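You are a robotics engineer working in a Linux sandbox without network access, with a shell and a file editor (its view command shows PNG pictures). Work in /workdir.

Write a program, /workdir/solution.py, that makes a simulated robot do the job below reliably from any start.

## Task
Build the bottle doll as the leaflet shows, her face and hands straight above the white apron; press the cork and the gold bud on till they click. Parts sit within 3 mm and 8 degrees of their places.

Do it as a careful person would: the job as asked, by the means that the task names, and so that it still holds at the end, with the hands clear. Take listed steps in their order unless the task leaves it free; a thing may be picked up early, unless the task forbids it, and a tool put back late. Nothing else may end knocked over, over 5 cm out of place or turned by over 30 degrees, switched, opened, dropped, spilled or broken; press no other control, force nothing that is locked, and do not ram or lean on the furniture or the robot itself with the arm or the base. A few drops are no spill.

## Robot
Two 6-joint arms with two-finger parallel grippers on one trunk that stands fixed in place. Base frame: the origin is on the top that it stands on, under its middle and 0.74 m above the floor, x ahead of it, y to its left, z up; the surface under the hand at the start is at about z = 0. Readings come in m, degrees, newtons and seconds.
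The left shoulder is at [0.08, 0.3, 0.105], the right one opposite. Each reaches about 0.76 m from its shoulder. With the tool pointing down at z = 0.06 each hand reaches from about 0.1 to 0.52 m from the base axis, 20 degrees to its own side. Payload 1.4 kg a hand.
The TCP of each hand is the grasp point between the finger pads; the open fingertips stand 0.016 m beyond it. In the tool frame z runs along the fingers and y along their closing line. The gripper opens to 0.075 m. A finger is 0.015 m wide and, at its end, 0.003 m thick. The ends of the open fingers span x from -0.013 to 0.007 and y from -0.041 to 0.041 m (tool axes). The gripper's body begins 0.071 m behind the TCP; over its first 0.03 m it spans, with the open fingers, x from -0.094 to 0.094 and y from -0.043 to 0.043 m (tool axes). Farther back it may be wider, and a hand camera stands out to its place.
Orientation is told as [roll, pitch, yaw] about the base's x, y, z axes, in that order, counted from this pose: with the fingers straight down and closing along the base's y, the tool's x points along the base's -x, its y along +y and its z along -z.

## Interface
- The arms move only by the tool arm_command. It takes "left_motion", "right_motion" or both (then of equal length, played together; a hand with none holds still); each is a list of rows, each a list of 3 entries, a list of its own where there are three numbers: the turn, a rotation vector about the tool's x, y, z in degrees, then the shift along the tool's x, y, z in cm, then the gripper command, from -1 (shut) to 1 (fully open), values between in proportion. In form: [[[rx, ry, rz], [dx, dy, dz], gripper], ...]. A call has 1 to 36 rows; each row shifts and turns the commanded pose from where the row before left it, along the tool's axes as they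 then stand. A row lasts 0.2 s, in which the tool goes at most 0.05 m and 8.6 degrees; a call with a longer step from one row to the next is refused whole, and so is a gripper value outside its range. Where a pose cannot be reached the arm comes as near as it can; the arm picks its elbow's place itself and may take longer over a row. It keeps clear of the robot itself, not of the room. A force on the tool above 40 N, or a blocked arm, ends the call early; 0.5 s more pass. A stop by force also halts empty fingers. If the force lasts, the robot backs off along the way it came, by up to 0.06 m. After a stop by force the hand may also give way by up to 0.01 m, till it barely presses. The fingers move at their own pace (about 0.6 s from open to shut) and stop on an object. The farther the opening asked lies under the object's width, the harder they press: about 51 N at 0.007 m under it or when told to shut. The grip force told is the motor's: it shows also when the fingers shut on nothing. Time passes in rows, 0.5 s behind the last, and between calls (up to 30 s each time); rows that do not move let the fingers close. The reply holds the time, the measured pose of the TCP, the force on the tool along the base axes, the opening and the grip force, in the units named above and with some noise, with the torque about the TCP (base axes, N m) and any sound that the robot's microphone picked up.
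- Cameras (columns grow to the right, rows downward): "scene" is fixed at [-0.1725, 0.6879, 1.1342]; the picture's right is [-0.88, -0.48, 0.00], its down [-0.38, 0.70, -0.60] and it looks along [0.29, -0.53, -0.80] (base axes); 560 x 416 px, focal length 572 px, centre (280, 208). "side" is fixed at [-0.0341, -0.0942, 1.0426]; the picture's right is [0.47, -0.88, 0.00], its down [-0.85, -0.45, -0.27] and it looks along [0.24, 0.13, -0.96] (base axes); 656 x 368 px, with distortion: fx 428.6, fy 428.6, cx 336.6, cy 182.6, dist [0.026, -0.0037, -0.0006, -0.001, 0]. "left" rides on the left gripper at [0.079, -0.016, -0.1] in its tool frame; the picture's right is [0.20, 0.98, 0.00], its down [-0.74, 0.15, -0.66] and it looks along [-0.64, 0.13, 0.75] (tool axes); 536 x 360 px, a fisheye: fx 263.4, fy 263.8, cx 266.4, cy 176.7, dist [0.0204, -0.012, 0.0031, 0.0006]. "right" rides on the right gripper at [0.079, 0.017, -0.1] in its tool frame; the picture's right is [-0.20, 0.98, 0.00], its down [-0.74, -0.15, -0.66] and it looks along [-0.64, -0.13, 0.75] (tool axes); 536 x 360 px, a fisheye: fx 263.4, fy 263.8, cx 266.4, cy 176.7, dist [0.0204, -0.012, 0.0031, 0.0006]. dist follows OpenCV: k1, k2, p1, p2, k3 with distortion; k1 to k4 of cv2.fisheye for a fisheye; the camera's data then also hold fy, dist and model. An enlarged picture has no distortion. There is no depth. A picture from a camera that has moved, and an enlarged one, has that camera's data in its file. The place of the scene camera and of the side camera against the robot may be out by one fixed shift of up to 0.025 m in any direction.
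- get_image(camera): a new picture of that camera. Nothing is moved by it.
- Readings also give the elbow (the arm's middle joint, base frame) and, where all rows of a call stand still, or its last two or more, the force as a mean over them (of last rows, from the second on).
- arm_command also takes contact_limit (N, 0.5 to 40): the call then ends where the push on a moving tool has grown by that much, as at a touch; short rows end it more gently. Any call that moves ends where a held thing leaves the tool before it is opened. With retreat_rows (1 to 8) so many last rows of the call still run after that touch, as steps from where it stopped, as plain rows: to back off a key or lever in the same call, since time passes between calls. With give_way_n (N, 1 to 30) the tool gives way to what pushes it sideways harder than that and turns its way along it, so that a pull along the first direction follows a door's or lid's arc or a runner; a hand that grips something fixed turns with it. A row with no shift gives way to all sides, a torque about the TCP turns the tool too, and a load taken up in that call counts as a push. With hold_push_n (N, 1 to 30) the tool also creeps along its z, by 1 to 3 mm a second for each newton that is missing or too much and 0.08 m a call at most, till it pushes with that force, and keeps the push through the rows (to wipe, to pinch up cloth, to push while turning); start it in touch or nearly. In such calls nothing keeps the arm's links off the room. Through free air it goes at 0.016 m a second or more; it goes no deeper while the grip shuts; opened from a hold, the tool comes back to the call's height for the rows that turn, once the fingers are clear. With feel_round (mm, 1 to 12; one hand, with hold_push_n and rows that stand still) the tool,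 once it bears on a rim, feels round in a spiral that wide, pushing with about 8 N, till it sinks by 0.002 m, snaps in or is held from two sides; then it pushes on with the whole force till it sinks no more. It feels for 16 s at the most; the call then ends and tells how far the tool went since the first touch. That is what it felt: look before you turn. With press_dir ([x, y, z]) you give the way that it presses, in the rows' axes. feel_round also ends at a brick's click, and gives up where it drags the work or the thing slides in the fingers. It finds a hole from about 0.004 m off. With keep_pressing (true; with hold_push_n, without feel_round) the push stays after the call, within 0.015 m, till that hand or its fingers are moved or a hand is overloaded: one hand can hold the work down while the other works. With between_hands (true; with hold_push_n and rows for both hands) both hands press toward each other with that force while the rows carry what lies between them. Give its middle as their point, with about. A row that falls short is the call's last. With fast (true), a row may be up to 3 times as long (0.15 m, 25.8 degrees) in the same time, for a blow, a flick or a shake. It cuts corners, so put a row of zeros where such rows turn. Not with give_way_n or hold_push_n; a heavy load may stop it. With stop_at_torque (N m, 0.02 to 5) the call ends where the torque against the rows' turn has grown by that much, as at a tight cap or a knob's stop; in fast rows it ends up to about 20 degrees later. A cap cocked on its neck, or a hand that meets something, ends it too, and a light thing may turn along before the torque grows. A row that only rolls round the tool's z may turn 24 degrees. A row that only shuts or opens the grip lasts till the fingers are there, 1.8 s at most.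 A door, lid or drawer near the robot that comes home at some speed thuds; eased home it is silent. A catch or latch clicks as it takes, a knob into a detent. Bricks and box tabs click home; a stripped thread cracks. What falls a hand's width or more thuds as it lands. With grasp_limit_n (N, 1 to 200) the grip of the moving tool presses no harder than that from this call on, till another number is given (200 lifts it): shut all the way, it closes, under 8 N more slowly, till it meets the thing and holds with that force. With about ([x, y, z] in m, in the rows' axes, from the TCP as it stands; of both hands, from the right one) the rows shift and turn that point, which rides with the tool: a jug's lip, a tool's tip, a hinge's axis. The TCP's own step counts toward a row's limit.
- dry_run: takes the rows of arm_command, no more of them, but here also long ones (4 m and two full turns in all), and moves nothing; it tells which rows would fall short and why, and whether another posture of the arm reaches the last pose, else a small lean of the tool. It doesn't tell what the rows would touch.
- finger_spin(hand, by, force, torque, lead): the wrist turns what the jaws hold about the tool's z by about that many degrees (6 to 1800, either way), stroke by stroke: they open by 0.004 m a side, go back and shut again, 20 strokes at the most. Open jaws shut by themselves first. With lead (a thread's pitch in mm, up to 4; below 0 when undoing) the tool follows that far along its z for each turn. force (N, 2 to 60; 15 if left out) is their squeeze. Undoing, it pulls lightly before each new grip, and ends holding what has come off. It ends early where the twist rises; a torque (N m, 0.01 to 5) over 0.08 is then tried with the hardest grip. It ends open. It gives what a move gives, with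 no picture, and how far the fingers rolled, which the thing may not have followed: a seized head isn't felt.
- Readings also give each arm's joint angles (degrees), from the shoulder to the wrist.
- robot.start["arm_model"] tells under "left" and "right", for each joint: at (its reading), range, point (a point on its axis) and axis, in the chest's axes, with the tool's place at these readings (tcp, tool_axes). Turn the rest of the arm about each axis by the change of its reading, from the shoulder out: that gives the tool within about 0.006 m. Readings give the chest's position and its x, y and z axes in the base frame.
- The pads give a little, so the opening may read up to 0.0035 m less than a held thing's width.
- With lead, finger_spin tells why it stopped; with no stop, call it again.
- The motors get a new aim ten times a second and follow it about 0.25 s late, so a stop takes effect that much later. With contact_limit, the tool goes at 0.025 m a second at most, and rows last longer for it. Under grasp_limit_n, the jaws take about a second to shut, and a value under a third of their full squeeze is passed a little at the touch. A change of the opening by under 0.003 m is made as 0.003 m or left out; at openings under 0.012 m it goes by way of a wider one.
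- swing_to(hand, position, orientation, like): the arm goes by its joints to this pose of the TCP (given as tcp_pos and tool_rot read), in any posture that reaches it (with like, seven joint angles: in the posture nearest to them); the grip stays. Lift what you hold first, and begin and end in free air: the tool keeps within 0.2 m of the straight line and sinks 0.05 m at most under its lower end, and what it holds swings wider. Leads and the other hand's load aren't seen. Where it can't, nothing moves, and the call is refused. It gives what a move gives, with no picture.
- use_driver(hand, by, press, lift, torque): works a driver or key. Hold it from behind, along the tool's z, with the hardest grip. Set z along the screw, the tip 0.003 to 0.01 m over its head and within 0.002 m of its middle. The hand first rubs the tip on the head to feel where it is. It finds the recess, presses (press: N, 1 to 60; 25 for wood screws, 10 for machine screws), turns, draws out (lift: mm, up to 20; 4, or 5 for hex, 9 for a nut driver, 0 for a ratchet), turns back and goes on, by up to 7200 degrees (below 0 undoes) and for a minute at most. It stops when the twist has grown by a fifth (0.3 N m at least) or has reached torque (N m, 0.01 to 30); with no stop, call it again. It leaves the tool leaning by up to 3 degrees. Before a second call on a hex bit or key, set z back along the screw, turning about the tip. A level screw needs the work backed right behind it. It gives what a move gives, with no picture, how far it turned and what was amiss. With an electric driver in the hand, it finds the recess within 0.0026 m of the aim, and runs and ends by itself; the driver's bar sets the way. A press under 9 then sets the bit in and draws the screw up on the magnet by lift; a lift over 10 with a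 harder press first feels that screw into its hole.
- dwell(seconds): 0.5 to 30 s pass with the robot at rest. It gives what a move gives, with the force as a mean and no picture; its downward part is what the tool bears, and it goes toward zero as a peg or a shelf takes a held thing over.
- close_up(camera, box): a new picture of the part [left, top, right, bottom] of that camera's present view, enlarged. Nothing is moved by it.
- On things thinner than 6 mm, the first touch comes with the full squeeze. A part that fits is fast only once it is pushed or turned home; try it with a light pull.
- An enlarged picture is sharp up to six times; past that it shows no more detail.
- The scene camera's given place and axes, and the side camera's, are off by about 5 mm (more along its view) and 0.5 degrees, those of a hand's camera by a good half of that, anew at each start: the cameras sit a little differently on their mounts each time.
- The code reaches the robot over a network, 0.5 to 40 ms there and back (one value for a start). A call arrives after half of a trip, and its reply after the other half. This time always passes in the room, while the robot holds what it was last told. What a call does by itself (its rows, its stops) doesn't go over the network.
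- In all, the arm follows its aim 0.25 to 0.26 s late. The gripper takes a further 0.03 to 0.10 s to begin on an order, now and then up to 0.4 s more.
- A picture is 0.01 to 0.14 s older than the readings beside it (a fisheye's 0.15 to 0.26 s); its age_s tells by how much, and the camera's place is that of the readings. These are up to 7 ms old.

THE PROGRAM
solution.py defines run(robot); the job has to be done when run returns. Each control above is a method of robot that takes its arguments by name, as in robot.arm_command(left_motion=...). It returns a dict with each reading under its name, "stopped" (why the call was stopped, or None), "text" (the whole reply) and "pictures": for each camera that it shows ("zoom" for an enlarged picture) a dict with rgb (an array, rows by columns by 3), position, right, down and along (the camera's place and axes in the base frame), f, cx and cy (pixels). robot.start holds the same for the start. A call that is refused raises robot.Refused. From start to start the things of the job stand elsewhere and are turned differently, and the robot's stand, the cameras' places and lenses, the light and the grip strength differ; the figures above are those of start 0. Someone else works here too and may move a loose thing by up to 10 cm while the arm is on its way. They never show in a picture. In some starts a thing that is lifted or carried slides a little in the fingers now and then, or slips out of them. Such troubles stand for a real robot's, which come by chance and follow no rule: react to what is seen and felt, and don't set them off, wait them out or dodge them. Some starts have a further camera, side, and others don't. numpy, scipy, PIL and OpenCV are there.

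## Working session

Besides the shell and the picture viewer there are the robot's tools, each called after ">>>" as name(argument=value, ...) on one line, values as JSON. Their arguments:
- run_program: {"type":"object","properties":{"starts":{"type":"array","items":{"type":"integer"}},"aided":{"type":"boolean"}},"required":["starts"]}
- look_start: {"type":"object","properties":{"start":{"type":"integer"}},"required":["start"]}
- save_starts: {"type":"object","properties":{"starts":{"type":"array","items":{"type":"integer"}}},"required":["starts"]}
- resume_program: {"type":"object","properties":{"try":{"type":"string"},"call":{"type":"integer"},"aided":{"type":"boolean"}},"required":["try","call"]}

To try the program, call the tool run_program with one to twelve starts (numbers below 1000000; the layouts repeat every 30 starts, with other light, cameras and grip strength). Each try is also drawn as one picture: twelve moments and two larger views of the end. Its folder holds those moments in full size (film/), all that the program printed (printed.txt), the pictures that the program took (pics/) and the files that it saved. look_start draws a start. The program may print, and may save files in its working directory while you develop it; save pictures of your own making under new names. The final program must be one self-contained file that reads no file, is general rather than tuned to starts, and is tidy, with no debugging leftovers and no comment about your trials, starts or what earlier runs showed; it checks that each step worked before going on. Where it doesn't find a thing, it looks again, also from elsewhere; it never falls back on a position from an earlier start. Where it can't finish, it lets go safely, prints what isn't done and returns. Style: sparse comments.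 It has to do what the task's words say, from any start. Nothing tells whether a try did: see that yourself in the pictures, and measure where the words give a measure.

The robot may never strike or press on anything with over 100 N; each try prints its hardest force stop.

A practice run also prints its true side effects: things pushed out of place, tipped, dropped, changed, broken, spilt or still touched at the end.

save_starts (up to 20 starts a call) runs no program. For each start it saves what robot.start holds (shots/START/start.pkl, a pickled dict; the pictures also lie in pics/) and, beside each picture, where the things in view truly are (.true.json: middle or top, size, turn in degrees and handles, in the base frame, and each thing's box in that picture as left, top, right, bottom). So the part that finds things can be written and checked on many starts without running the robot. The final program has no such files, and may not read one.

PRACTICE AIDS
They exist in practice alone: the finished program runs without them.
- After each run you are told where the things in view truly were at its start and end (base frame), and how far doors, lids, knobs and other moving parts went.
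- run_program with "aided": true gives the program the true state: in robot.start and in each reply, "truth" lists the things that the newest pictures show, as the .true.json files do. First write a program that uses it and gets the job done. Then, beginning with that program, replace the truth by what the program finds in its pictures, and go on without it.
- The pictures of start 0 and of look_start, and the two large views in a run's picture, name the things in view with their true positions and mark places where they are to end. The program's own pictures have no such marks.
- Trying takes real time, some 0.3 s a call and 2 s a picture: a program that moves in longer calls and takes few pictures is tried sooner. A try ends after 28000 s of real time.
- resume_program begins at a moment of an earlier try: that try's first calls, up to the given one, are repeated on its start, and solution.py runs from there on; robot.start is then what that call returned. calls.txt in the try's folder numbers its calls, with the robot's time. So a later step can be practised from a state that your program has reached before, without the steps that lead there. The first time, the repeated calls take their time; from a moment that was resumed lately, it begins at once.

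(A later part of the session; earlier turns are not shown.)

```bash
cd /workdir && cat src/b_shape.py src/c_parts.py
```

```text
# ---------------------------------------------------------------- shapes

# Log brightness, red-green and yellow-blue, then their spread: in brightness, in saturation, in hue.
COLOURS = {
    "skin": (4.9, 0.40, 0.48, 0.75, 0.2, 0.12), "wood": (4.85, 0.34, 0.48, 0.75, 0.2, 0.12),
    "stem": (5.0, 0.27, 0.43, 0.75, 0.2, 0.13), "red": (4.85, 0.85, 0.52, 0.75, 0.42, 0.14),
    "green": (4.35, -0.40, 0.16, 0.8, 0.27, 0.16), "yellow": (5.1, 0.10, 0.60, 0.75, 0.26, 0.15),
    "white": (5.25, 0.05, 0.08, 0.5, 0.17, 0.12), "black": (3.95, 0.08, 0.09, 0.55, 0.3, 0.14),
    "pink": (5.15, 0.47, 0.06, 0.75, 0.2, 0.13), "orange": (4.85, 0.70, 0.70, 0.75, 0.25, 0.13),
    "blue": (4.9, -0.52, -0.58, 0.75, 0.3, 0.16), "gold": (4.5, 0.48, 0.90, 0.75, 0.24, 0.19),
    "grey": (4.25, 0.02, 0.01, 0.55, 0.16, 0.12),
}
COLOUR_NAMES = list(COLOURS) + ["any"]
ANY = len(COLOURS)
SMOOTH = 0.94


def colour(name):
    return COLOUR_NAMES.index(name)


def belly(low, widest, high, paint, powers=(2.0, 2.0), n=8):
    """Profile entries bulging from the point low over widest to high."""
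    s = np.linspace(0, 1, n + 1)
    r = np.r_[widest[0] + (low[0] - widest[0]) * s[::-1] ** powers[0], widest[0] + (high[0] - widest[0]) * s[1:] ** powers[1]]
    z = np.r_[widest[1] + (low[1] - widest[1]) * s[::-1], widest[1] + (high[1] - widest[1]) * s[1:]]
    return [(a, b, paint) for a, b in zip(r, z)]


def banded(profile, *bands):
    """Repaints the rising stretches of a profile between the heights (low, high, paint)."""
    for low, high, paint in bands:
        out = []
        for (r, z, c), (r2, z2, _) in zip(profile, profile[1:] + profile[:1]):
            inside = z2 > z and low <= z < high
            out.append((r, z, paint if inside else c))
            for cut, after in ((low, paint), (high, c)):
                if z < cut < z2:
                    out.append((r + (r2 - r) * (cut - z) / (z2 - z), cut, after))
        profile = out
    return profile


def bore(radius, top, paint, chamfer=1.2):
    return [(radius + chamfer, top, paint), (radius, top - chamfer, paint), (radius, chamfer, paint),
            (radius + chamfer, 0, paint)]


def ball(centre, radius, paint):
    a = np.linspace(-np.pi / 2, np.pi / 2, int(radius) + 10)
    return [(radius * np.cos(t), radius * np.sin(t), paint) for t in a], pose(p=centre)


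def rod(a, b, radius, paint):
    d = np.subtract(b, a)
    return [(0, 0, paint), (radius, 0, paint), (radius, norm(d), paint), (0, norm(d), paint)], pose(swing(EZ, d), a)


def scattered(X, count):
    """Points of X in such an order that any first few are evenly spread."""
    X = X[::1 + len(X) // 6000]
    picks, gaps = [], norm(X - X.mean(0)) + 1e3
    for _ in range(count):
        picks.append(X[gaps.argmax()])
        gaps = np.minimum(gaps, norm(X - picks[-1]))
    return np.array(picks)


class Shape:
    """Bodies of revolution, each a closed (radius, height, paint) profile with its pose."""

    def __init__(self, lathes, step=1.0, voxel=0.5, paint=None, lines=()):
        self.lathes = [l if isinstance(l, tuple) else (l, pose()) for l in lathes]
        self.voxel = voxel
        verts, links, creases, count = [], [], list(lines), 0
        for profile, T in self.lathes:
            v, l, c = self._mesh(profile, T, step)
            verts.append(v), links.append(l + count), creases.extend(c)
            count += len(v)
        verts, self.links, creases = np.vstack(verts), np.vstack(links), np.vstack(creases or [np.zeros((0, 17))])
        self.V, self.N, self.paint = verts[:, :3], verts[:, 3:6], verts[:, 6].astype(int)
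        if paint:
            self.paint = paint(self.V, self.paint)
        self.low, high = self.V.min(0) - 6, self.V.max(0) + 6
        self.middle = (self.low + high) / 2
        self.radius = norm(self.V - self.middle).max()
        self._bake(high)
        bare = self.distance(self.V) > -0.6 * voxel - 0.2
        self.links = self.links[bare[self.links].all(1)]
        self.creases = creases[self.distance(creases[:, :3]) > -0.6 * voxel - 0.2]
        weight = verts[:, 7] * bare
        self.skin = np.searchsorted(np.cumsum(weight), (np.arange(1500) * 0.618034 % 1) * weight.sum())
        self.points = scattered(self.V[bare], 500)

    @staticmethod
    def _mesh(profile, T, step):
        P = np.array([p[:2] for p in profile], float)
        paints = [colour(p[2]) for p in profile]
        along = np.roll(P, -1, 0) - P
        length, along = norm(along), unit(along)
        normal = along[:, ::-1] * [1, -1]
        n = max(28, int(2 * np.pi * P[:, 0].max() / step))
        phi = np.arange(n) * 2 * np.pi / n
        e = np.stack([np.cos(phi), np.sin(phi), 0 * phi], -1) @ T[:3, :3].T

        def ring(v):
            return v[0] * e + v[1] * T[:3, 2]

        def vertex_normal(i, j):
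            j %= len(P)
            return unit(normal[i] + normal[j]) if along[i] @ along[j] > SMOOTH else normal[i]

        verts, links, creases = [], [], []
        for i, p in enumerate(P):
            border = paints[i] != paints[i - 1] and ANY not in (paints[i], paints[i - 1])
            if p[0] > 0.2 and (along[i] @ along[i - 1] <= SMOOTH or border):
                keep = slice(None, None, max(1, int(n * step / (2 * np.pi * p[0]))))
                creases.append(np.c_[ring(p) + T[:3, 3], np.cross(T[:3, 2], e), ring(vertex_normal(i, i - 1)),
                                     ring(vertex_normal(i - 1, i)), ring(along[i]),
                                     np.tile([paints[i], paints[i - 1]], (n, 1))][keep])
            if p[0] + P[(i + 1) % len(P), 0] < 0.2:
                continue
            m = int(length[i] / step) + 1
            n0, n1 = vertex_normal(i, i - 1), vertex_normal(i, i + 1)
            for k in range(m + 1):
                x, here = p + along[i] * length[i] * k / m, len(verts) * n + np.arange(n)
                area = x[0] / n * length[i] / (m + 1)
                verts.append(np.c_[ring(x) + T[:3, 3], ring(unit(n0 + (n1 - n0) * k / m)), np.tile([paints[i], area], (n, 1))])
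                if k:
                    links += [np.c_[here, np.roll(here, 1)], np.c_[here, here - n]]
        return np.vstack(verts), np.vstack(links), creases

    def _bake(self, high):
        axes = [np.arange(a, b, self.voxel, dtype=np.float32) for a, b in zip(self.low, high)]
        X = np.stack(np.meshgrid(*axes, indexing="ij"), -1)
        self.field = np.full(X.shape[:3], 1e3, np.float32)
        for profile, T in self.lathes:
            P = np.array([p[:2] for p in profile], float)
            origin = np.array([-P[:, 0].max(), P[:, 1].min()]) - 8
            size = ((P.max(0) + 8 - origin) * 10).astype(int)
            inside = np.zeros(size[::-1], np.uint8)
            for half in (P, P * [-1, 1]):
                cv2.fillPoly(inside, [np.round((half - origin) * 10).astype(np.int32)], 1)
            flat = (cv2.distanceTransform(1 - inside, cv2.DIST_L2, 5) - cv2.distanceTransform(inside, cv2.DIST_L2, 5)) / 10
            x = (X - T[:3, 3].astype(np.float32)) @ T[:3, :3].astype(np.float32)
            u, v = (np.hypot(x[..., 0], x[..., 1]) - origin[0]) * 10, (x[..., 2] - origin[1]) * 10
            i, j = np.clip(u + 0.5, 0, size[0] - 1).astype(int), np.clip(v + 0.5, 0, size[1] - 1).astype(int)
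            self.field = np.minimum(self.field, flat[j, i] + np.maximum(np.hypot(u - i, v - j) - 1, 0) / 10)

    def distance(self, X):
        u = (X - self.low) / self.voxel
        i = np.clip(u + 0.5, 0, np.array(self.field.shape) - 1).astype(int)
        beyond = np.maximum(np.abs(u - i).max(-1) - 0.5, 0) * self.voxel
        return self.field[i[..., 0], i[..., 1], i[..., 2]] + beyond

    def blocks(self, eye, X, slack=-0.5):
        """Which sight lines from the eye to the points X pass through the shape (all in its frame)."""
        d = unit(eye - X)
        mid = np.sum((self.middle - X) * d, -1)
        chord = self.radius ** 2 - norm(X + mid[:, None] * d - self.middle) ** 2
        half = np.sqrt(np.maximum(chord, 0))
        start, end = np.maximum(mid - half, 1.0), np.minimum(mid + half, norm(eye - X))
        hit, i = np.zeros(len(X), bool), np.flatnonzero(end > start)
        s = start[i, None] + (end - start)[i, None] * np.linspace(0, 1, 22 + int(self.radius / 2)) ** 1.3
        hit[i] = (self.distance(X[i, None] + s[..., None] * d[i, None]) < slack).any(1)
        return hit

    def outline(self, eye, most=400):
        """Edges seen from the eye: points, outward directions, inner and outer paints."""
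        g = np.einsum("ij,ij->i", self.N, self.V - eye)
        i, j = self.links[(g[self.links[:, 0]] < 0) != (g[self.links[:, 1]] < 0)].T
        s = (g[i] / (g[i] - g[j]))[:, None]
        limb = (self.V[i] + s * (self.V[j] - self.V[i]), unit(self.N[i] + s * (self.N[j] - self.N[i])),
                self.paint[i], np.full(len(i), ANY))
        X, m, inner, outer = (np.concatenate(pair) for pair in zip(limb, facing_creases(self.creases, eye)))
        keep = np.argsort(np.arange(len(X)) * 0.618034 % 1)[:most]
        keep = keep[~self.blocks(eye, X[keep])]
        return X[keep], m[keep], inner[keep], outer[keep]

    def facing(self, eye, most=400):
        """Surface points seen from the eye, with their paints."""
        i = self.skin[:most]
        i = i[np.sum(self.N[i] * unit(eye - self.V[i]), -1) > 0.25]
        i = i[~self.blocks(eye, self.V[i])]
        return self.V[i], self.paint[i]


class Solid:
    """Convex blocks, each given by its corners; the edges of the first so many are used in fitting."""

    def __init__(self, blocks, paint, edged=None, step=1.5, padding=None):
        self.padding = np.array(padding or [0] * len(blocks), float)[:len(blocks)]
        hulls = [ConvexHull(corners) for corners in blocks]
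        self.planes = [np.unique(h.equations.round(5), axis=0) for h in hulls]
        self.V = np.vstack([h.points[h.vertices] for h in hulls])
        self.V_padding = np.repeat(self.padding, [len(h.vertices) for h in hulls])
        self.middle = (self.V.min(0) + self.V.max(0)) / 2
        self.radius, self.paint = norm(self.V - self.middle).max(), colour(paint)
        creases = [np.zeros((0, 17))]
        for h in hulls[:edged]:
            for i, k in zip(*np.nonzero(h.neighbors > np.arange(len(h.neighbors))[:, None])):
                na, nb = h.equations[i, :3], h.equations[h.neighbors[i, k], :3]
                a, b = h.points[np.delete(h.simplices[i], k)]
                if na @ nb < 0.999:
                    into = unit(np.cross(na, b - a))
                    into *= np.sign(into @ (h.points[h.simplices[i, k]] - a))
                    X = np.linspace(a, b, int(norm(b - a) / step) + 3)[1:-1]
                    creases.append(np.c_[X, np.tile(np.r_[unit(b - a), na, nb, into, self.paint, self.paint], (len(X), 1))])
        self.creases = np.vstack(creases)

    def distance(self, X):
        return np.min([(X @ p[:, :3].T + p[:, 3]).max(-1) - extra for p, extra in zip(self.planes, self.padding)], 0)

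    def blocks(self, eye, X, slack=-0.5):
        hit = np.zeros(len(X), bool)
        for p in self.planes:
            start, end = X @ p[:, :3].T + p[:, 3] - slack, p[:, :3] @ eye + p[:, 3] - slack
            cross = start / np.where(np.abs(start - end) < 1e-9, 1e-9, start - end)
            enter, leave = np.where(start > 0, cross, 0).max(1), np.where(end > 0, cross, 1).min(1)
            hit |= (enter < leave) & ~((start > 0) & (end > 0)).any(1)
        return hit

    def outline(self, eye, most=400):
        X, m, inner, outer = facing_creases(self.creases, eye)
        keep = np.flatnonzero((outer == ANY) & ~self.blocks(eye, eye + 3 * (X + 0.4 * m - eye), 0))
        keep = keep[np.argsort(np.arange(len(keep)) * 0.618034 % 1)[:most]]
        return X[keep], m[keep], inner[keep], outer[keep]


class Slab(Solid):
    """One block, fitted by all its edges; only its top has a known colour."""

    def outline(self, eye, most=400):
        creases = self.creases[::1 + len(self.creases) // (2 * most)].copy()
        creases[:, 15:] = np.where(creases[:, [8, 11]] > 0.9, self.paint, ANY)
        return facing_creases(creases, eye)


def box(x, y, z):
    return np.stack(grid(x, y, z), -1)


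def facing_creases(creases, eye):
    """Creases are rows of point, tangent, both faces' normals, the way into the first face, both paints."""
    X, tangent, na, nb, into = (creases[:, k:k + 3] for k in range(0, 15, 3))
    ray = unit(X - eye)
    a, b = np.sum(na * ray, -1) < -0.08, np.sum(nb * ray, -1) < -0.08
    pa, pb = creases[:, 15].astype(int), creases[:, 16].astype(int)
    m = unit(np.cross(ray, tangent))
    into_b = np.cross(nb, tangent) * -np.sign(np.sum(np.cross(na, tangent) * into, -1))[:, None]
    m *= -np.sign(np.sum(m * np.where(a[:, None], into, into_b), -1))[:, None]
    seen = (a | b) & (np.abs(np.sum(ray * tangent, -1)) < 0.97)
    return X[seen], m[seen], np.where(a, pa, pb)[seen], np.where(a & b, pb, ANY)[seen]


def painted_line(X, normal, left, right):
    """Crease rows for a paint border through the points X."""
    tangent = unit(np.gradient(X, axis=0))
    return np.c_[X, tangent, normal, normal, np.cross(normal, tangent), np.tile([colour(left), colour(right)], (len(X), 1))]


# ---------------------------------------------------------------- the kit

DRESS = belly((27.8, 0), (28, 44), (20.1, 80), "red", (2, 3.9), 10)


def dress_radius(z):
    return np.interp(z, [p[1] for p in DRESS], [p[0] for p in DRESS])


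def half_apron(z):
    return np.interp(z, [14, 76], [39.4, 21.4]) * DEG


def bottle_shape():
    body = banded(DRESS[:-1] + [(20.1, 80, "skin")], (0, 1.7, "yellow"), (1.7, 12.4, "green"), (12.4, 14.3, "yellow"))
    neck = [(12.5, 80, "skin"), (12.5, 128.7, "skin"), (11.2, 130, "skin"), (9.7, 130, "skin"), (8.7, 129, "any"),
            (8.7, 95, "any"), (0, 95, "any")]

    def border(angle, z, left, right):
        r, higher = dress_radius(z), dress_radius(z + 1)
        e = np.c_[np.cos(angle), np.sin(angle), 0 * angle]
        return painted_line(e * r[:, None] + np.outer(z, EZ), unit(e + np.outer(r - higher, EZ)), left, right)

    def apron(V, paint):
        front = (np.abs(bearing(V)) < half_apron(V[:, 2])) & (V[:, 2] < 76.7)
        return np.where(front & (paint == colour("red")), colour("white"), paint)

    z = np.linspace(16, 76, 50)
    lines = [border(half_apron(z), z, "white", "red"), border(-half_apron(z), z, "red", "white")]
    return Shape([[(0, 0, "any")] + body + neck], 1.6, 0.7, apron, lines)


def bodice_shape():
    lathes = [belly((17.3, 0), (19.4, 19.3), (16.4, 28), "green", (1.1, 2.2), 5) + bore(12.9, 28, "green", 1.0)]
    arm = np.array([[0.1, 19.3, 21.6], [2.1, 28.8, 15.6], [8.6, 33, 8.2], [21.7, 21.2, 8.1], [24.8, 4.5, 12.4]])
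    for P in (arm, arm * [1, -1, 1]):
        lathes += [rod(P[0], P[1], 4.6, "green"), ball(P[2], 3.3, "skin"), ball(P[3], 3.3, "skin"), ball(P[4], 4.5, "skin")]
        lathes += [rod(a, b, 3.3, "skin") for a, b in zip(P[1:], P[2:])]
    return Shape(lathes)


def head_shape():
    radius, middle = 19.5, 18 * EZ
    skull = [(radius * np.cos(t), 18 + radius * np.sin(t), "black") for t in np.linspace(-1, 1, 25) * np.arcsin(18 / radius)]

    def oval(turn, rise, width, height, inside, outside):
        t = np.linspace(0, 2 * np.pi, int(7 * width))
        y, z = width * np.cos(t) / radius, height * np.sin(t) / radius
        N = np.c_[np.sqrt(1 - y * y - z * z), y, z] @ (rotz(turn * DEG) @ rot(-rise * DEG * EY)).T
        line = painted_line(middle + radius * N, N, inside, outside)
        return line[line[:, 2] > 0.3]

    def face(V, paint):
        d = (V - middle) @ rot(22 * DEG * EY)
        inside = (d[:, 0] > 0) & (np.hypot(d[:, 1] / 17.5, d[:, 2] / 17.1) < 1) & (norm(d) > radius - 0.2)
        return np.where(inside, colour("skin"), paint)

    lines = [oval(0, -22, 17.5, 17.1, "skin", "black")] + [oval(s, 3.4, 3.7, 2, "white", "skin") for s in (21, -21)]
    return Shape([skull + bore(3.3, 36, "black"), ball([-21.9, 0, 16.9], 9.1, "black")], 0.9, paint=face, lines=lines)


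def pot_shape(radius, height, paint):
    r, h = radius, height
    wall = belly((0.56 * r, 0), (r, 0.42 * h), (0.555 * r, 0.85 * h), paint, (2.2, 2.1))
    wall += [(0.555 * r, 0.89 * h, paint), (0.693 * r, 0.935 * h, paint), (0.693 * r, h, paint)]
    wall = banded(wall, (0.133 * h, 0.17 * h, "white"), (0.17 * h, 0.584 * h, "any"), (0.584 * h, 0.668 * h, "white"))
    return Shape([wall + bore(3.4, h, paint)], 0.8)


def ring_shape(radius, height, hole, paint):
    return Shape([[(radius, 0, paint), (radius, height, paint)] + bore(hole, height, paint)], 0.8)


def necklace_shape():
    pearls = [ball(rotz(a) @ [17.9, 0, 4.5], 4.1, "white") for a in np.arange(13) * 2 * np.pi / 13]
    return Shape([[(15.1, 0, "gold"), (15.1, 9, "gold")] + bore(12.9, 9, "gold", 1.0)] + pearls, 0.9)


def cork_shape():
    return Shape([[(0, -13, "any"), (7, -13, "any"), (8.3, -11, "any"), (8.3, 0, "skin"), (12.5, 0, "skin"), (12.5, 5, "skin"),
                   (3, 5, "stem"), (3, 108.5, "stem"), (2, 109.5, "stem"), (0, 109.5, "stem")]])


def bud_shape():
    socket = [(0, 22, "gold"), (0, 11, "any"), (3.2, 11, "any"), (3.2, 0.8, "gold"), (4, 0, "gold")]
    return Shape([belly((6.7, 0), (8.3, 7.4), (0.7, 22), "gold", (3.1, 1.9), 6) + socket], 0.6)


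NECK_TOP, STEM_TOP = 130.0, 239.5


class Part:
    """seat and entry: the height of its foot on the finished doll, and where it first meets the neck or stem.

    width and holds: where the fingers grip it. lies: its tilt in degrees when it lies on its side.
    """

    def __init__(self, shape, paints, seat, entry, width, holds, lies=0, traits="", weight=0.0):
        self.shape, self.paints, self.seat, self.entry = shape, paints.split(), seat, entry
        self.width, self.holds, self.lies, self.weight = width, holds, lies * DEG, weight
        self.faces, self.flips, self.clicks, self.round = (trait in traits for trait in ("faces", "flips", "clicks", "round"))
        self.centre = EZ * shape.middle[2]


def make_kit():
    return {
        "bottle": Part(bottle_shape(), "red", 0, 0, 25, [104, 116], 90, "faces", 3.8),
        "sash": Part(ring_shape(20.7, 10, 12.9, "yellow"), "yellow", 80, NECK_TOP, 41.4, [7], 0, "round flips"),
        "bodice": Part(bodice_shape(), "green", 90, NECK_TOP, 38.8, [20, 22.5], 0, "faces"),
        "necklace": Part(necklace_shape(), "white gold", 118, NECK_TOP, 43.5, [4.8], 0, "flips"),
        "cork": Part(cork_shape(), "stem skin", 130, NECK_TOP + 13, 6, [24, 36, 50], 95, "round clicks"),
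        "head": Part(head_shape(), "black", 135, STEM_TOP, 39, [18], 90, "faces"),
        "pad": Part(ring_shape(14.1, 8, 3.4, "pink"), "pink", 171, STEM_TOP, 28.2, [5.5], 0, "round flips"),
        "large pot": Part(pot_shape(21, 28, "orange"), "orange", 179, STEM_TOP, 42, [11.8], 113, "round"),
        "small pot": Part(pot_shape(16, 22, "blue"), "blue", 207, STEM_TOP, 32, [9.3], 113, "round"),
        "bud": Part(bud_shape(), "gold", 229, STEM_TOP, 16.6, [7.5], 92, "round clicks"),
    }


BOARD_TOP = 18.0
BOARD = Slab([box([-119.6, 119.6], [-99.6, 99.6], [0, BOARD_TOP])], "wood", step=4)
PEGS = np.array([[x, y, z] for x, y in ((-59, 44), (47, 43), (59, -44), (-47, -43), (0, 0)) for z in (21, 25)], float)
SHEET = pose(rot(27 * DEG * EY))
LEAFLET = Solid([apply(SHEET, box([0, 3], [-210, 210], [0, 297]))], "white", step=5)

# Sections through a finger: z, its edges in x, its inner and outer face in y.
FINGER = [(15, -4.7, 6.8, -0.05, 2.85), (-13.5, -30, 6.7, 0.6, 8.1), (-55, -69, 6.7, 3.55, 25.8)]


@lru_cache(maxsize=200)
def hand_shape(gap, whole=True):
    """The gripper in its tool frame; whole adds what lies behind its own camera."""
    cuts = [np.array([[far, inner, z], [near, inner, z], [near, outer, z], [far, inner + 2, z]]) + EY * gap / 2
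            for z, far, near, inner, outer in FINGER]
    root = np.vstack([cuts[2], box([-98, 7], [gap / 2 + 4, gap / 2 + 27], [-72, -58])])
    pieces = [np.vstack(cuts[:2]), np.vstack(cuts[1:]), root]
    blocks = [piece * [1, s, 1] for piece in pieces for s in (1, -1)] + [box([-98, 7], [-43, 43], [-90, -68])]
    if whole:
        blocks += [box([-76, -12], [-32, 32], [-235, -90]), box([70, 100], [-30, 30], [-128, -96]),
                   box([-15, 75], [-20, 20], [-132, -112])]
    shape = Solid(blocks, "grey", 0 if whole else 4, 0.8, [0, 0, 1, 1, 3, 3, 4, 5, 6, 5])
    shape.creases = shape.creases[shape.creases[:, 2] > -45]
    return shape
```

```bash
cd /workdir && cat src/a_geom.py src/d_fit.py src/e_belief.py
```

```text
from functools import lru_cache

import cv2
import numpy as np
from scipy.spatial import ConvexHull
from scipy.spatial.transform import Rotation

# Lengths are in mm and angles in radians, except where the robot is spoken to.
DEG = np.pi / 180
EX, EY, EZ = np.eye(3)
DOWN = np.diag([-1.0, 1.0, -1.0])
SIDE = {"left": 1, "right": -1}


def rot(v):
    return Rotation.from_rotvec(np.reshape(v, (-1, 3)).astype(float)).as_matrix().reshape(np.shape(v) + (3,))


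def rotvec(R):
    return Rotation.from_matrix(R.reshape(-1, 3, 3)).as_rotvec().reshape(R.shape[:-1])


def rotz(a):
    return rot(np.multiply.outer(a, EZ))


def unit(v):
    v = np.asarray(v, float)
    return v / (np.linalg.norm(v, axis=-1, keepdims=True) + 1e-12)


def norm(v):
    return np.linalg.norm(v, axis=-1)


def wrap(a):
    return (a + np.pi) % (2 * np.pi) - np.pi


def pose(R=np.eye(3), p=(0, 0, 0)):
    R, p = np.asarray(R, float), np.asarray(p, float)
    T = np.zeros(np.broadcast_shapes(R.shape[:-2], p.shape[:-1]) + (4, 4))
    T[..., :3, :3], T[..., :3, 3], T[..., 3, 3] = R, p, 1
    return T


def inv(T):
    Rt = np.swapaxes(T[..., :3, :3], -1, -2)
    return pose(Rt, -np.einsum("...ij,...j->...i", Rt, T[..., :3, 3]))


def apply(T, X):
    """Points X (n, 3) moved by one pose or by a stack of poses."""
    return np.asarray(X, float) @ np.swapaxes(T[..., :3, :3], -1, -2) + T[..., None, :3, 3]


def shifted(T, d):
    return pose(T[..., :3, :3], T[..., :3, 3] + d)


def twist(v):
    return pose(rot(v[..., 3:]), v[..., :3])


def untwist(T):
    return np.concatenate([T[..., :3, 3], rotvec(T[..., :3, :3])], -1)


def adjoint(T):
    R = T[:3, :3]
    return np.block([[R, np.cross(T[:3, 3], R.T).T], [np.zeros((3, 3)), R]])


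def spread(mm, degrees):
    return np.r_[np.ones(3) * mm, np.ones(3) * degrees * DEG]


def bearing(v):
    return np.arctan2(v[..., 1], v[..., 0])


def swing(a, b):
    """The shortest rotation that takes direction a to direction b."""
    a, b = unit(a), unit(b)
    axis = np.cross(a, b) + 1e-9 * np.cross(a, [0.6, 0.64, 0.48])
    return rot(unit(axis) * np.arctan2(norm(np.cross(a, b)), np.sum(a * b, -1))[..., None])


def tilt_of(T):
    return np.arccos(np.clip(T[..., 2, 2], -1, 1))


def tool_rot(heading, lean, bank=0.0):
    """Fingers down, leaning toward the heading with the camera underneath, then banked about tool x."""
    return rotz(heading) @ rot(np.multiply.outer(-lean, EY)) @ DOWN @ rot(np.multiply.outer(bank, EX))


def grid(*axes):
    return [g.ravel() for g in np.meshgrid(*axes, indexing="ij")]


def spaced(low, high, step):
    return np.arange(low, high + step / 2, step)


def blend(A, B, s):
    w = rotvec(A[:3, :3].T @ B[:3, :3])
    return pose(A[:3, :3] @ rot(np.outer(s, w)), A[:3, 3] + np.outer(s, B[:3, 3] - A[:3, 3]))


# ---------------------------------------------------------------- arm kinematics

UPPER_ARM, FOREARM, FOREARM_BEND, WRIST = 264.0, 252.24, 13.76 * DEG, 74.0
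WRIST_TO_TCP = np.array([44.0, 0.0, 166.3])
JOINT_LOW = np.array([-140, -88, 2, -88, -88, -118]) * DEG
JOINT_HIGH = np.array([140, 118, 175, 88, 88, 118]) * DEG
STIFFNESS = np.array([80, 80, 80, 10, 10, 10]) * 1000.0


def foot_of(side):
    return np.array([60.0, 300.0 * SIDE[side], 105.1])


def forward(q, side, chain=False):
    """Tool pose at joint angles q; with chain also each joint's axis and a point on it."""
    q = np.asarray(q, float)
    a, b, c, d, e, f = np.moveaxis(q, -1, 0)
    out = np.stack([np.cos(a), np.sin(a), 0 * a], -1)
    across = np.cross(EZ, out)

    def link(angle):
        return np.sin(angle)[..., None] * out + np.cos(angle)[..., None] * EZ

    foot = foot_of(side) + 0 * out
    shoulder = foot + 20 * out
    elbow = shoulder + UPPER_ARM * link(b)
    knuckle = elbow + FOREARM * link(b + c - FOREARM_BEND)
    wrist = knuckle + WRIST * link(b + c + d)
    z = np.cos(e)[..., None] * link(b + c + d) + np.sin(e)[..., None] * across
    x0 = link(b + c + d + np.pi / 2)
    x = np.cos(f)[..., None] * x0 + np.sin(f)[..., None] * np.cross(z, x0)
    R = np.stack([x, np.cross(z, x), z], -1)
    T = pose(R, wrist + R @ WRIST_TO_TCP)
    if not chain:
        return T
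    axes = np.stack([EZ + 0 * out, across, across, across, -x0, z], -2)
    return T, axes, np.stack([foot, shoulder, elbow, knuckle, wrist, wrist], -2)


def inverse(T, side):
    """Joint angles for tool poses."""
    x, z = T[..., :3, 0], T[..., :3, 2]
    w = T[..., :3, 3] - T[..., :3, :3] @ WRIST_TO_TCP - foot_of(side)
    a = bearing(w)
    out = np.stack([np.cos(a), np.sin(a), 0 * a], -1)
    pitch = np.arctan2(np.sum(z * out, -1), z[..., 2]) % (2 * np.pi)
    r = np.hypot(w[..., 0], w[..., 1]) - 20 - WRIST * np.sin(pitch)
    h = w[..., 2] - WRIST * np.cos(pitch)
    cos = (r * r + h * h - UPPER_ARM ** 2 - FOREARM ** 2) / (2 * UPPER_ARM * FOREARM)
    bend = np.arccos(np.clip(cos, -1, 1))
    b = np.arctan2(r, h) - np.arctan2(FOREARM * np.sin(bend), UPPER_ARM + FOREARM * np.cos(bend))
    c = bend + FOREARM_BEND
    e = np.arcsin(np.clip(np.sum(z * np.cross(EZ, out), -1), -1, 1))
    x0 = np.cos(pitch)[..., None] * out - np.sin(pitch)[..., None] * EZ
    f = np.arctan2(np.sum(x * np.cross(z, x0), -1), np.sum(x * x0, -1))
    return np.stack([a, b, c, pitch - b - c, e, f], -1)


def slack_of(q):
    """How far each posture is from a joint limit, a stretched elbow or a wrist in line."""
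    slack = np.minimum(q - JOINT_LOW, JOINT_HIGH - q).min(-1)
    return np.minimum(np.minimum(slack, q[..., 2] - FOREARM_BEND - 20 * DEG), 0.5 * (76 * DEG - np.abs(q[..., 4])))


def pushing(q, side, force):
    """The joint angles to ask for so that the soft joints stay at q and the tool exerts the force."""
    T, axes, points = forward(q, side, True)
    return q + np.sum(np.cross(axes, T[..., None, :3, 3] - points) * np.asarray(force)[..., None, :], -1) / STIFFNESS


def read_pose(reply, side):
    R = Rotation.from_euler("xyz", reply[side + "_tool_rot"], degrees=True).as_matrix() @ DOWN
    return pose(R, 1000 * np.array(reply[side + "_tcp_pos"]))


# ---------------------------------------------------------------- cameras

class Picture:
    """One picture with its lens; told is the camera pose that came with it."""

    def __init__(self, data, camera):
        self.camera, self.rgb, self.gain = camera, data["rgb"], np.ones(3, np.float32)
        self.f = np.array([data["f"], data.get("fy", data["f"])], float)
        self.c = np.array([data["cx"], data["cy"]], float) - 0.5
        self.model, self.k = data.get("model"), data.get("dist")
        self.size = np.array(self.rgb.shape[1::-1])
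        u, _, vt = np.linalg.svd(np.c_[data["right"], data["down"], data["along"]])
        self.told = pose(u @ vt, 1000 * np.array(data["position"]))

    def project(self, X):
        z, k = X[..., 2:], self.k
        if self.model == "fisheye":
            r = norm(X[..., :2])[..., None] + 1e-9
            t = np.minimum(np.arctan2(r, z), 1.6)
            s = t * (1 + k[0] * t ** 2 + k[1] * t ** 4 + k[2] * t ** 6 + k[3] * t ** 8) / r
            return X[..., :2] * s * self.f + self.c
        xy = X[..., :2] / np.maximum(z, 1e-3)
        if k is not None:
            r2 = np.minimum(np.sum(xy * xy, -1, keepdims=True), 2)
            xy = xy * (1 + k[0] * r2 + k[1] * r2 ** 2)
        return xy * self.f + self.c

    def rays(self, uv):
        xy = (np.asarray(uv, float) - self.c) / self.f
        d, k = norm(xy)[..., None] + 1e-9, self.k
        t = d
        if self.model == "fisheye":
            for _ in range(6):
                t = d / (1 + k[0] * t ** 2 + k[1] * t ** 4 + k[2] * t ** 6 + k[3] * t ** 8)
            return np.concatenate([xy / d * np.sin(t), np.cos(t)], -1)
        if k is not None:
            for _ in range(6):
                t = d / (1 + k[0] * t ** 2 + k[1] * t ** 4)
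        return unit(np.concatenate([xy / d * t, np.ones_like(t)], -1))

    def holds(self, uv, border=0):
        return ((uv >= border) & (uv <= self.size - 1 - border)).all(-1)


# ---------------------------------------------------------------- fitting shapes to pictures

def features(rgb):
    rgb = np.asarray(rgb, np.float32)
    r, g, b = np.moveaxis(rgb, -1, 0)
    level = rgb.mean(-1) + 14
    return np.stack([np.log(level), (r - g) / level, (0.5 * (r + g) - b) / level], -1)


PAINTS = np.array(list(COLOURS.values()) + [(5, 0.1, 0.1, 99, 99, 99)], np.float32)
HUES = unit(PAINTS[:, 1:3]).astype(np.float32)
CONTRAST = np.array([0.7, 1.0, 1.0], np.float32)


def likeness(F, paint):
    p, hue = PAINTS[paint], HUES[paint]
    level, a, b = np.moveaxis(F - p[..., :3], -1, 0)
    along, across = a * hue[..., 0] + b * hue[..., 1], b * hue[..., 0] - a * hue[..., 1]
    return np.exp(-0.5 * ((level / p[..., 3]) ** 2 + (along / p[..., 4]) ** 2 + (across / p[..., 5]) ** 2))


def sample(pic, uv, blur):
    """Colours at uv, after a Gaussian blur of about that many pixels."""
    level = int(np.clip(np.round(np.log2(max(blur, 0.1) / 0.7)), 0, 4))
    cache = pic.__dict__.setdefault("blurred", {})
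    if level not in cache:
        cache[level] = cv2.GaussianBlur(pic.rgb.astype(np.float32) * pic.gain, (0, 0), 0.7 * 2 ** level)
    uv = np.clip(uv, -9999, 9999).astype(np.float32)
    return cv2.remap(cache[level], uv[..., 0], uv[..., 1], cv2.INTER_LINEAR, borderMode=cv2.BORDER_REPLICATE)


def in_view(pic, X, covers, border=3):
    """Which camera-frame points are in the picture and not behind any of the covers (shape, pose)."""
    seen = pic.holds(pic.project(X), border) & (X[:, 2] > 10)
    for shape, T in covers:
        back = inv(T)
        i = np.flatnonzero(seen)
        seen[i] = ~shape.blocks(back[:3, 3], apply(back, X[i]), 1.5 if isinstance(shape, Solid) else 0.7)
    return seen


def edge_candidates(pic, X, m, inner, outer, reach):
    """Offsets along m at which the picture shows an edge like the expected one, and their weights."""
    here = pic.project(X)
    per_mm = pic.project(X + 0.1 * m) * 10 - here * 10
    scale = norm(per_mm)
    step = np.maximum(reach / 10, 0.7 / scale)
    k = np.arange(-13, 14)
    uv = here[:, None] + per_mm[:, None] * (step[:, None] * k)[..., None]
    rgb = sample(pic, uv, 0.5 * np.median(step * scale))
    F = features(rgb)
    slope = norm(rgb[:, 2:] - rgb[:, :-2])
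    before, peak, after = slope[:, 1:-3], slope[:, 2:-2], slope[:, 3:-1]
    shift = np.clip(0.5 * (before - after) / np.minimum(before + after - 2 * peak, -1e-3), -0.5, 0.5)
    contrast = norm((F[:, 5:-1] - F[:, 1:-5]) * CONTRAST)
    inside = np.maximum(likeness(F[:, 1:-5], inner[:, None]), likeness(F[:, :-6], inner[:, None]))
    known = (outer != ANY)[:, None]
    beyond = np.where(known, np.maximum(likeness(F[:, 5:-1], outer[:, None]), likeness(F[:, 6:], outer[:, None])), 1)
    weight = contrast ** 2 / (contrast ** 2 + 0.12 ** 2) * (0.08 + 0.92 * np.sqrt(inside)) * (0.08 + 0.92 * np.sqrt(beyond))
    wrong_way = (inner != outer)[:, None] & (inner != ANY)[:, None]
    wrong_way = wrong_way & (likeness(F[:, 5:-1], inner[:, None]) > 1.5 * inside + 0.05)
    weight *= (peak >= before) & (peak > after) & pic.holds(uv[:, 3:-3], 2)
    return (k[3:-3] + shift) * step[:, None], weight * np.where(wrong_way, 0.3, 1), 1 / scale


class Fit:
    """A pose T in the camera frame; the picture asks for a twist d about it with root @ d = rest."""

    def __init__(self, T, root=None, rest=None, score=0.0, count=0):
        self.T, self.root, self.rest, self.score, self.count = T, root, rest, score, count


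def refine(shape, pic, T, reaches, covers=(), prior=None, most=400):
    """Pulls the shape's edges onto the picture's. prior is a pose with the root of its information."""
    fit = Fit(T)
    for reach in reaches:
        X, m, inner, outer = shape.outline(inv(T)[:3, 3], most)
        seen = in_view(pic, apply(T, X), covers)
        if seen.sum() < 12:
            return Fit(T)
        X, m, inner, outer = X[seen], m[seen], inner[seen], outer[seen]
        offset, weight, pixel = edge_candidates(pic, apply(T, X), m @ T[:3, :3].T, inner, outer, reach)
        J, rows = np.c_[m, np.cross(X, m)], np.arange(len(X))
        floor = 0.06 + 0.5 * pixel + 0.002 * shape.radius
        H0, g0 = np.diag([1e-3] * 3 + [4.0] * 3), np.zeros(6)
        if prior is not None:
            H0, g0 = H0 + prior[1].T @ prior[1], prior[1].T @ prior[1] @ untwist(inv(T) @ prior[0])
        d = np.zeros(6)
        for width in reach * np.array([0.7, 0.5, 0.35, 0.25, 0.18, 0.12]):
            sigma = np.maximum(width, floor)
            miss = offset - (J @ d)[:, None]
            match = weight * np.exp(-0.5 * (miss / sigma[:, None]) ** 2)
            best = match.argmax(1)
            match = match[rows, best]
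            w = match / (match + 0.15) / sigma ** 2 * min(1, 120 / len(X))
            H, g = (J.T * w) @ J, (J.T * w) @ offset[rows, best]
            d = np.linalg.solve(H + H0, g + g0)
        T = T @ twist(d)
        values, vectors = np.linalg.eigh(H)
        root = (vectors * np.sqrt(np.maximum(values, 1e-9))).T
        rest = vectors.T @ (g - H @ d) / np.sqrt(np.maximum(values, 1e-9))
        worth = np.where(inner == outer, 0.35, 1)
        fit = Fit(T, root, rest, float(match @ worth / worth.sum()), len(X))
        fit.points = X, m, offset[rows, best] - J @ d, match
    return fit


def apron_turn(pic, T, covers):
    """How far the bottle at pose T has to be turned for its apron to match the picture, and the doubt in that."""
    turns = spaced(-180, 178, 2) * DEG
    z, angle = grid(spaced(20, 64, 4), turns)
    N = np.c_[np.cos(angle), np.sin(angle), 0 * angle]
    X = apply(T, N * dress_radius(z)[:, None] + np.outer(z, EZ))
    facing = -np.sum(N @ T[:3, :3].T * unit(X), -1)
    seen = np.flatnonzero((facing > 0.3) & in_view(pic, X, covers))
    if len(seen) < 40:
        return 0.0, 0.0
    F = features(sample(pic, pic.project(X[seen])[None], 1.4))[0]
    white = np.clip((0.3 - F[:, 1]) / 0.12, -1, 1) * facing[seen]
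    agreement = (np.abs(wrap(angle[seen] - turns[:, None])) < half_apron(z[seen])) @ white
    if agreement[len(turns) // 2] > agreement.max() - 25:
        return 0.0, 0.0
    likely = turns[agreement > agreement.max() - 6]
    middle = np.angle(np.exp(1j * likely).sum())
    return middle, 3 * DEG + wrap(likely - middle).std()


def paint_score(shape, pic, T, covers=(), most=500):
    """How well the picture's colours agree with the shape's paints at pose T."""
    X, paint = shape.facing(inv(T)[:3, 3], most)
    X = apply(T, X)
    seen = in_view(pic, X, covers) & (paint != ANY)
    if seen.sum() < 8:
        return 0.0
    F = features(sample(pic, pic.project(X[seen])[None], 1.4))[0]
    return float(np.sqrt(likeness(F, paint[seen])).mean())


# ---------------------------------------------------------------- what is where

# An arm's errors: joint zeros, shift and tilt of its foot, sag per N m, and a rest that wanders with posture.
WANDER = spread(0.8, 0.15)
ARM_MEAN = np.r_[np.zeros(9), np.array([0, -1, 0.04, 0.1, 0.1, 0.4]) * DEG, np.zeros(6)]
ARM_SPREAD = np.r_[np.array([0.7, 0.8, 1.2, 3, 2, 2]) * DEG, 20, 12, 10,
                   np.array([0.4, 0.5, 0.04, 0.08, 0.2, 0.3]) * DEG, WANDER]
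BASE_PLAY = 0.13 * DEG


def gravity_torques(T, axes, points):
    masses = [(1.1, points[..., 2, :], 1), (0.9, points[..., 3, :], 2), (0.9, apply(T, [[-44, 0, -90]])[..., 0, :], 4)]
    return np.stack([sum(np.sum(np.cross(at - points[..., j, :], -0.00981 * kg * EZ) * axes[..., j, :], -1)
                         for kg, at, last in masses if j <= last) for j in (1, 2, 3, 4)], -1)


class Belief:
    """A Kalman filter over both arms' errors, the camera mounts and the pose of each thing on its parent."""

    def __init__(self, reply):
        self.P, self.at = np.zeros((0, 0)), {}
        self.parent, self.local = {}, {}
        self.error, self.read, self.gap, self.play = {}, {}, {}, {}
        for side in SIDE:
            self._reset(side, np.diag(ARM_SPREAD ** 2))
            self.error[side], self.read[side], self.play[side] = ARM_MEAN.copy(), read_pose(reply, side), 0.0
            T, J = self.trace(side)
            self.update(J[:3], (inv(T) @ self.read[side])[:3, 3], 16 * np.eye(3))
            mount = inv(self.read[side]) @ Picture(reply["pictures"][side], side).told
            self.put(side + " camera", side, mount, spread([2.2, 2.2, 3.5], 0.22))
        self.note(reply)

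    def _reset(self, name, covariance):
        if name not in self.at:
            self.at[name] = slice(len(self.P), len(self.P) + len(covariance))
            self.P = np.pad(self.P, (0, len(covariance)))
        i = self.at[name]
        self.P[i], self.P[:, i] = 0, 0
        self.P[i, i] = covariance

    def put(self, name, parent, T, sigma, about=(0, 0, 0)):
        self.parent[name], self.local[name] = parent, T
        self._reset(name, np.zeros((6, 6)))
        self.loosen(name, sigma, about)

    def loosen(self, name, sigma, about=(0, 0, 0)):
        A = adjoint(pose(p=about)) * sigma
        self.P[self.at[name], self.at[name]] += A @ A.T

    def forget(self, name):
        self.parent.pop(name, None)

    def recast(self, name, T):
        """Moves a thing's own frame by T without moving the thing, as its symmetry allows."""
        self.local[name] = self.local[name] @ T
        J = np.zeros((6, len(self.P)))
        J[:, self.at[name]] = adjoint(inv(T))
        self._substitute(name, J)

    def hand_over(self, name, parent):
        (T, J), (base, K) = self.trace(name), self.trace(parent)
        self.parent[name], self.local[name] = parent, inv(base) @ T
        self._substitute(name, J - adjoint(inv(self.local[name])) @ K)

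    def _substitute(self, name, J):
        A = np.eye(len(self.P))
        A[self.at[name]] = J
        self.P = A @ self.P @ A.T

    def note(self, reply):
        self.reply = reply
        for side in SIDE:
            before, now = self.read[side], read_pose(reply, side)
            turn = inverse(now, side)[0] - inverse(before, side)[0]
            self.play[side] = np.clip(self.play[side] + turn, -BASE_PLAY, BASE_PLAY)
            step = untwist(inv(before) @ now)
            kept = np.exp(-norm(step[:3]) / 200 - norm(step[3:]) / (50 * DEG))
            i = np.arange(len(self.P))[self.at[side]][-6:]
            self.P[i] *= kept
            self.P[:, i] *= kept
            self.P[i, i] += (1 - kept ** 2) * WANDER ** 2
            self.error[side][-6:] *= kept
            self.read[side], self.gap[side] = now, 1000 * reply[side + "_finger_gap"]

    def _stand_error(self, side):
        R, foot = rot(np.r_[self.error[side][9:11], 0]), foot_of(side)
        return pose(R, foot + self.error[side][6:9] - R @ foot)

    def _joint_errors(self, side, q):
        errors = self.error[side][:6] + 0 * q
        errors[..., 1:5] += self.error[side][11:15] * gravity_torques(*forward(q, side, True))
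        errors[..., 0] -= self.play[side]
        return errors

    def truly(self, side, q):
        """Where the hand is when its joints read q."""
        return self._stand_error(side) @ forward(q + self._joint_errors(side, q), side) @ twist(self.error[side][15:])

    def joints_for(self, side, T):
        q = inverse(inv(self._stand_error(side)) @ T @ inv(twist(self.error[side][15:])), side)
        return q - self._joint_errors(side, q - self.error[side][:6])

    def joints(self, side):
        return inverse(self.read[side], side)

    def where(self, name):
        if name in SIDE:
            return self.truly(name, self.joints(name))
        return pose() if name == "table" else self.where(self.parent[name]) @ self.local[name]

    def trace(self, name):
        """A thing's pose, and how its twist depends on the state."""
        J = np.zeros((6, len(self.P)))
        if name == "table":
            return pose(), J
        if name in SIDE:
            T, axes, points = forward(self.joints(name), name, True)
            joints = adjoint(inv(T)) @ np.c_[np.cross(points, axes), axes].T
            foot = adjoint(inv(T) @ pose(p=points[0]))[:, :5]
            J[:, self.at[name]] = np.c_[joints, foot, joints[:, 1:5] * gravity_torques(T, axes, points), np.eye(6)]
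            return self.where(name), J
        base, J = self.trace(self.parent[name])
        J = adjoint(inv(self.local[name])) @ J
        J[:, self.at[name]] += np.eye(6)
        return base @ self.local[name], J

    def update(self, J, miss, noise, gate=np.inf):
        """Takes in a measurement J @ state = miss unless it is too surprising; tells how surprising it was."""
        S = J @ self.P @ J.T + noise
        surprise = float(np.sqrt(miss @ np.linalg.solve(S, miss)))
        if surprise > gate:
            return surprise
        K = np.linalg.solve(S, J @ self.P).T
        A = np.eye(len(self.P)) - K @ J
        self.P = A @ self.P @ A.T + K @ noise @ K.T
        for name, i in self.at.items():
            if name in SIDE:
                self.error[name] += (K @ miss)[i]
            else:
                self.local[name] = self.local[name] @ twist((K @ miss)[i])
        return surprise

    def stand(self, name, height, gate=np.inf):
        """Takes in that the thing stands upright at that height."""
        T, J = self.trace(name)
        A = np.zeros((3, 6))
        A[0, :3], A[1:, 3:] = T[2, :3], T[:2, :3]
        miss = np.r_[height - T[2, 3], rotvec(swing(T[:3, 2], EZ))[:2]]
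        return self.update(A @ J, miss, np.diag([0.3, 0.2 * DEG, 0.2 * DEG]) ** 2, gate) <= gate
```

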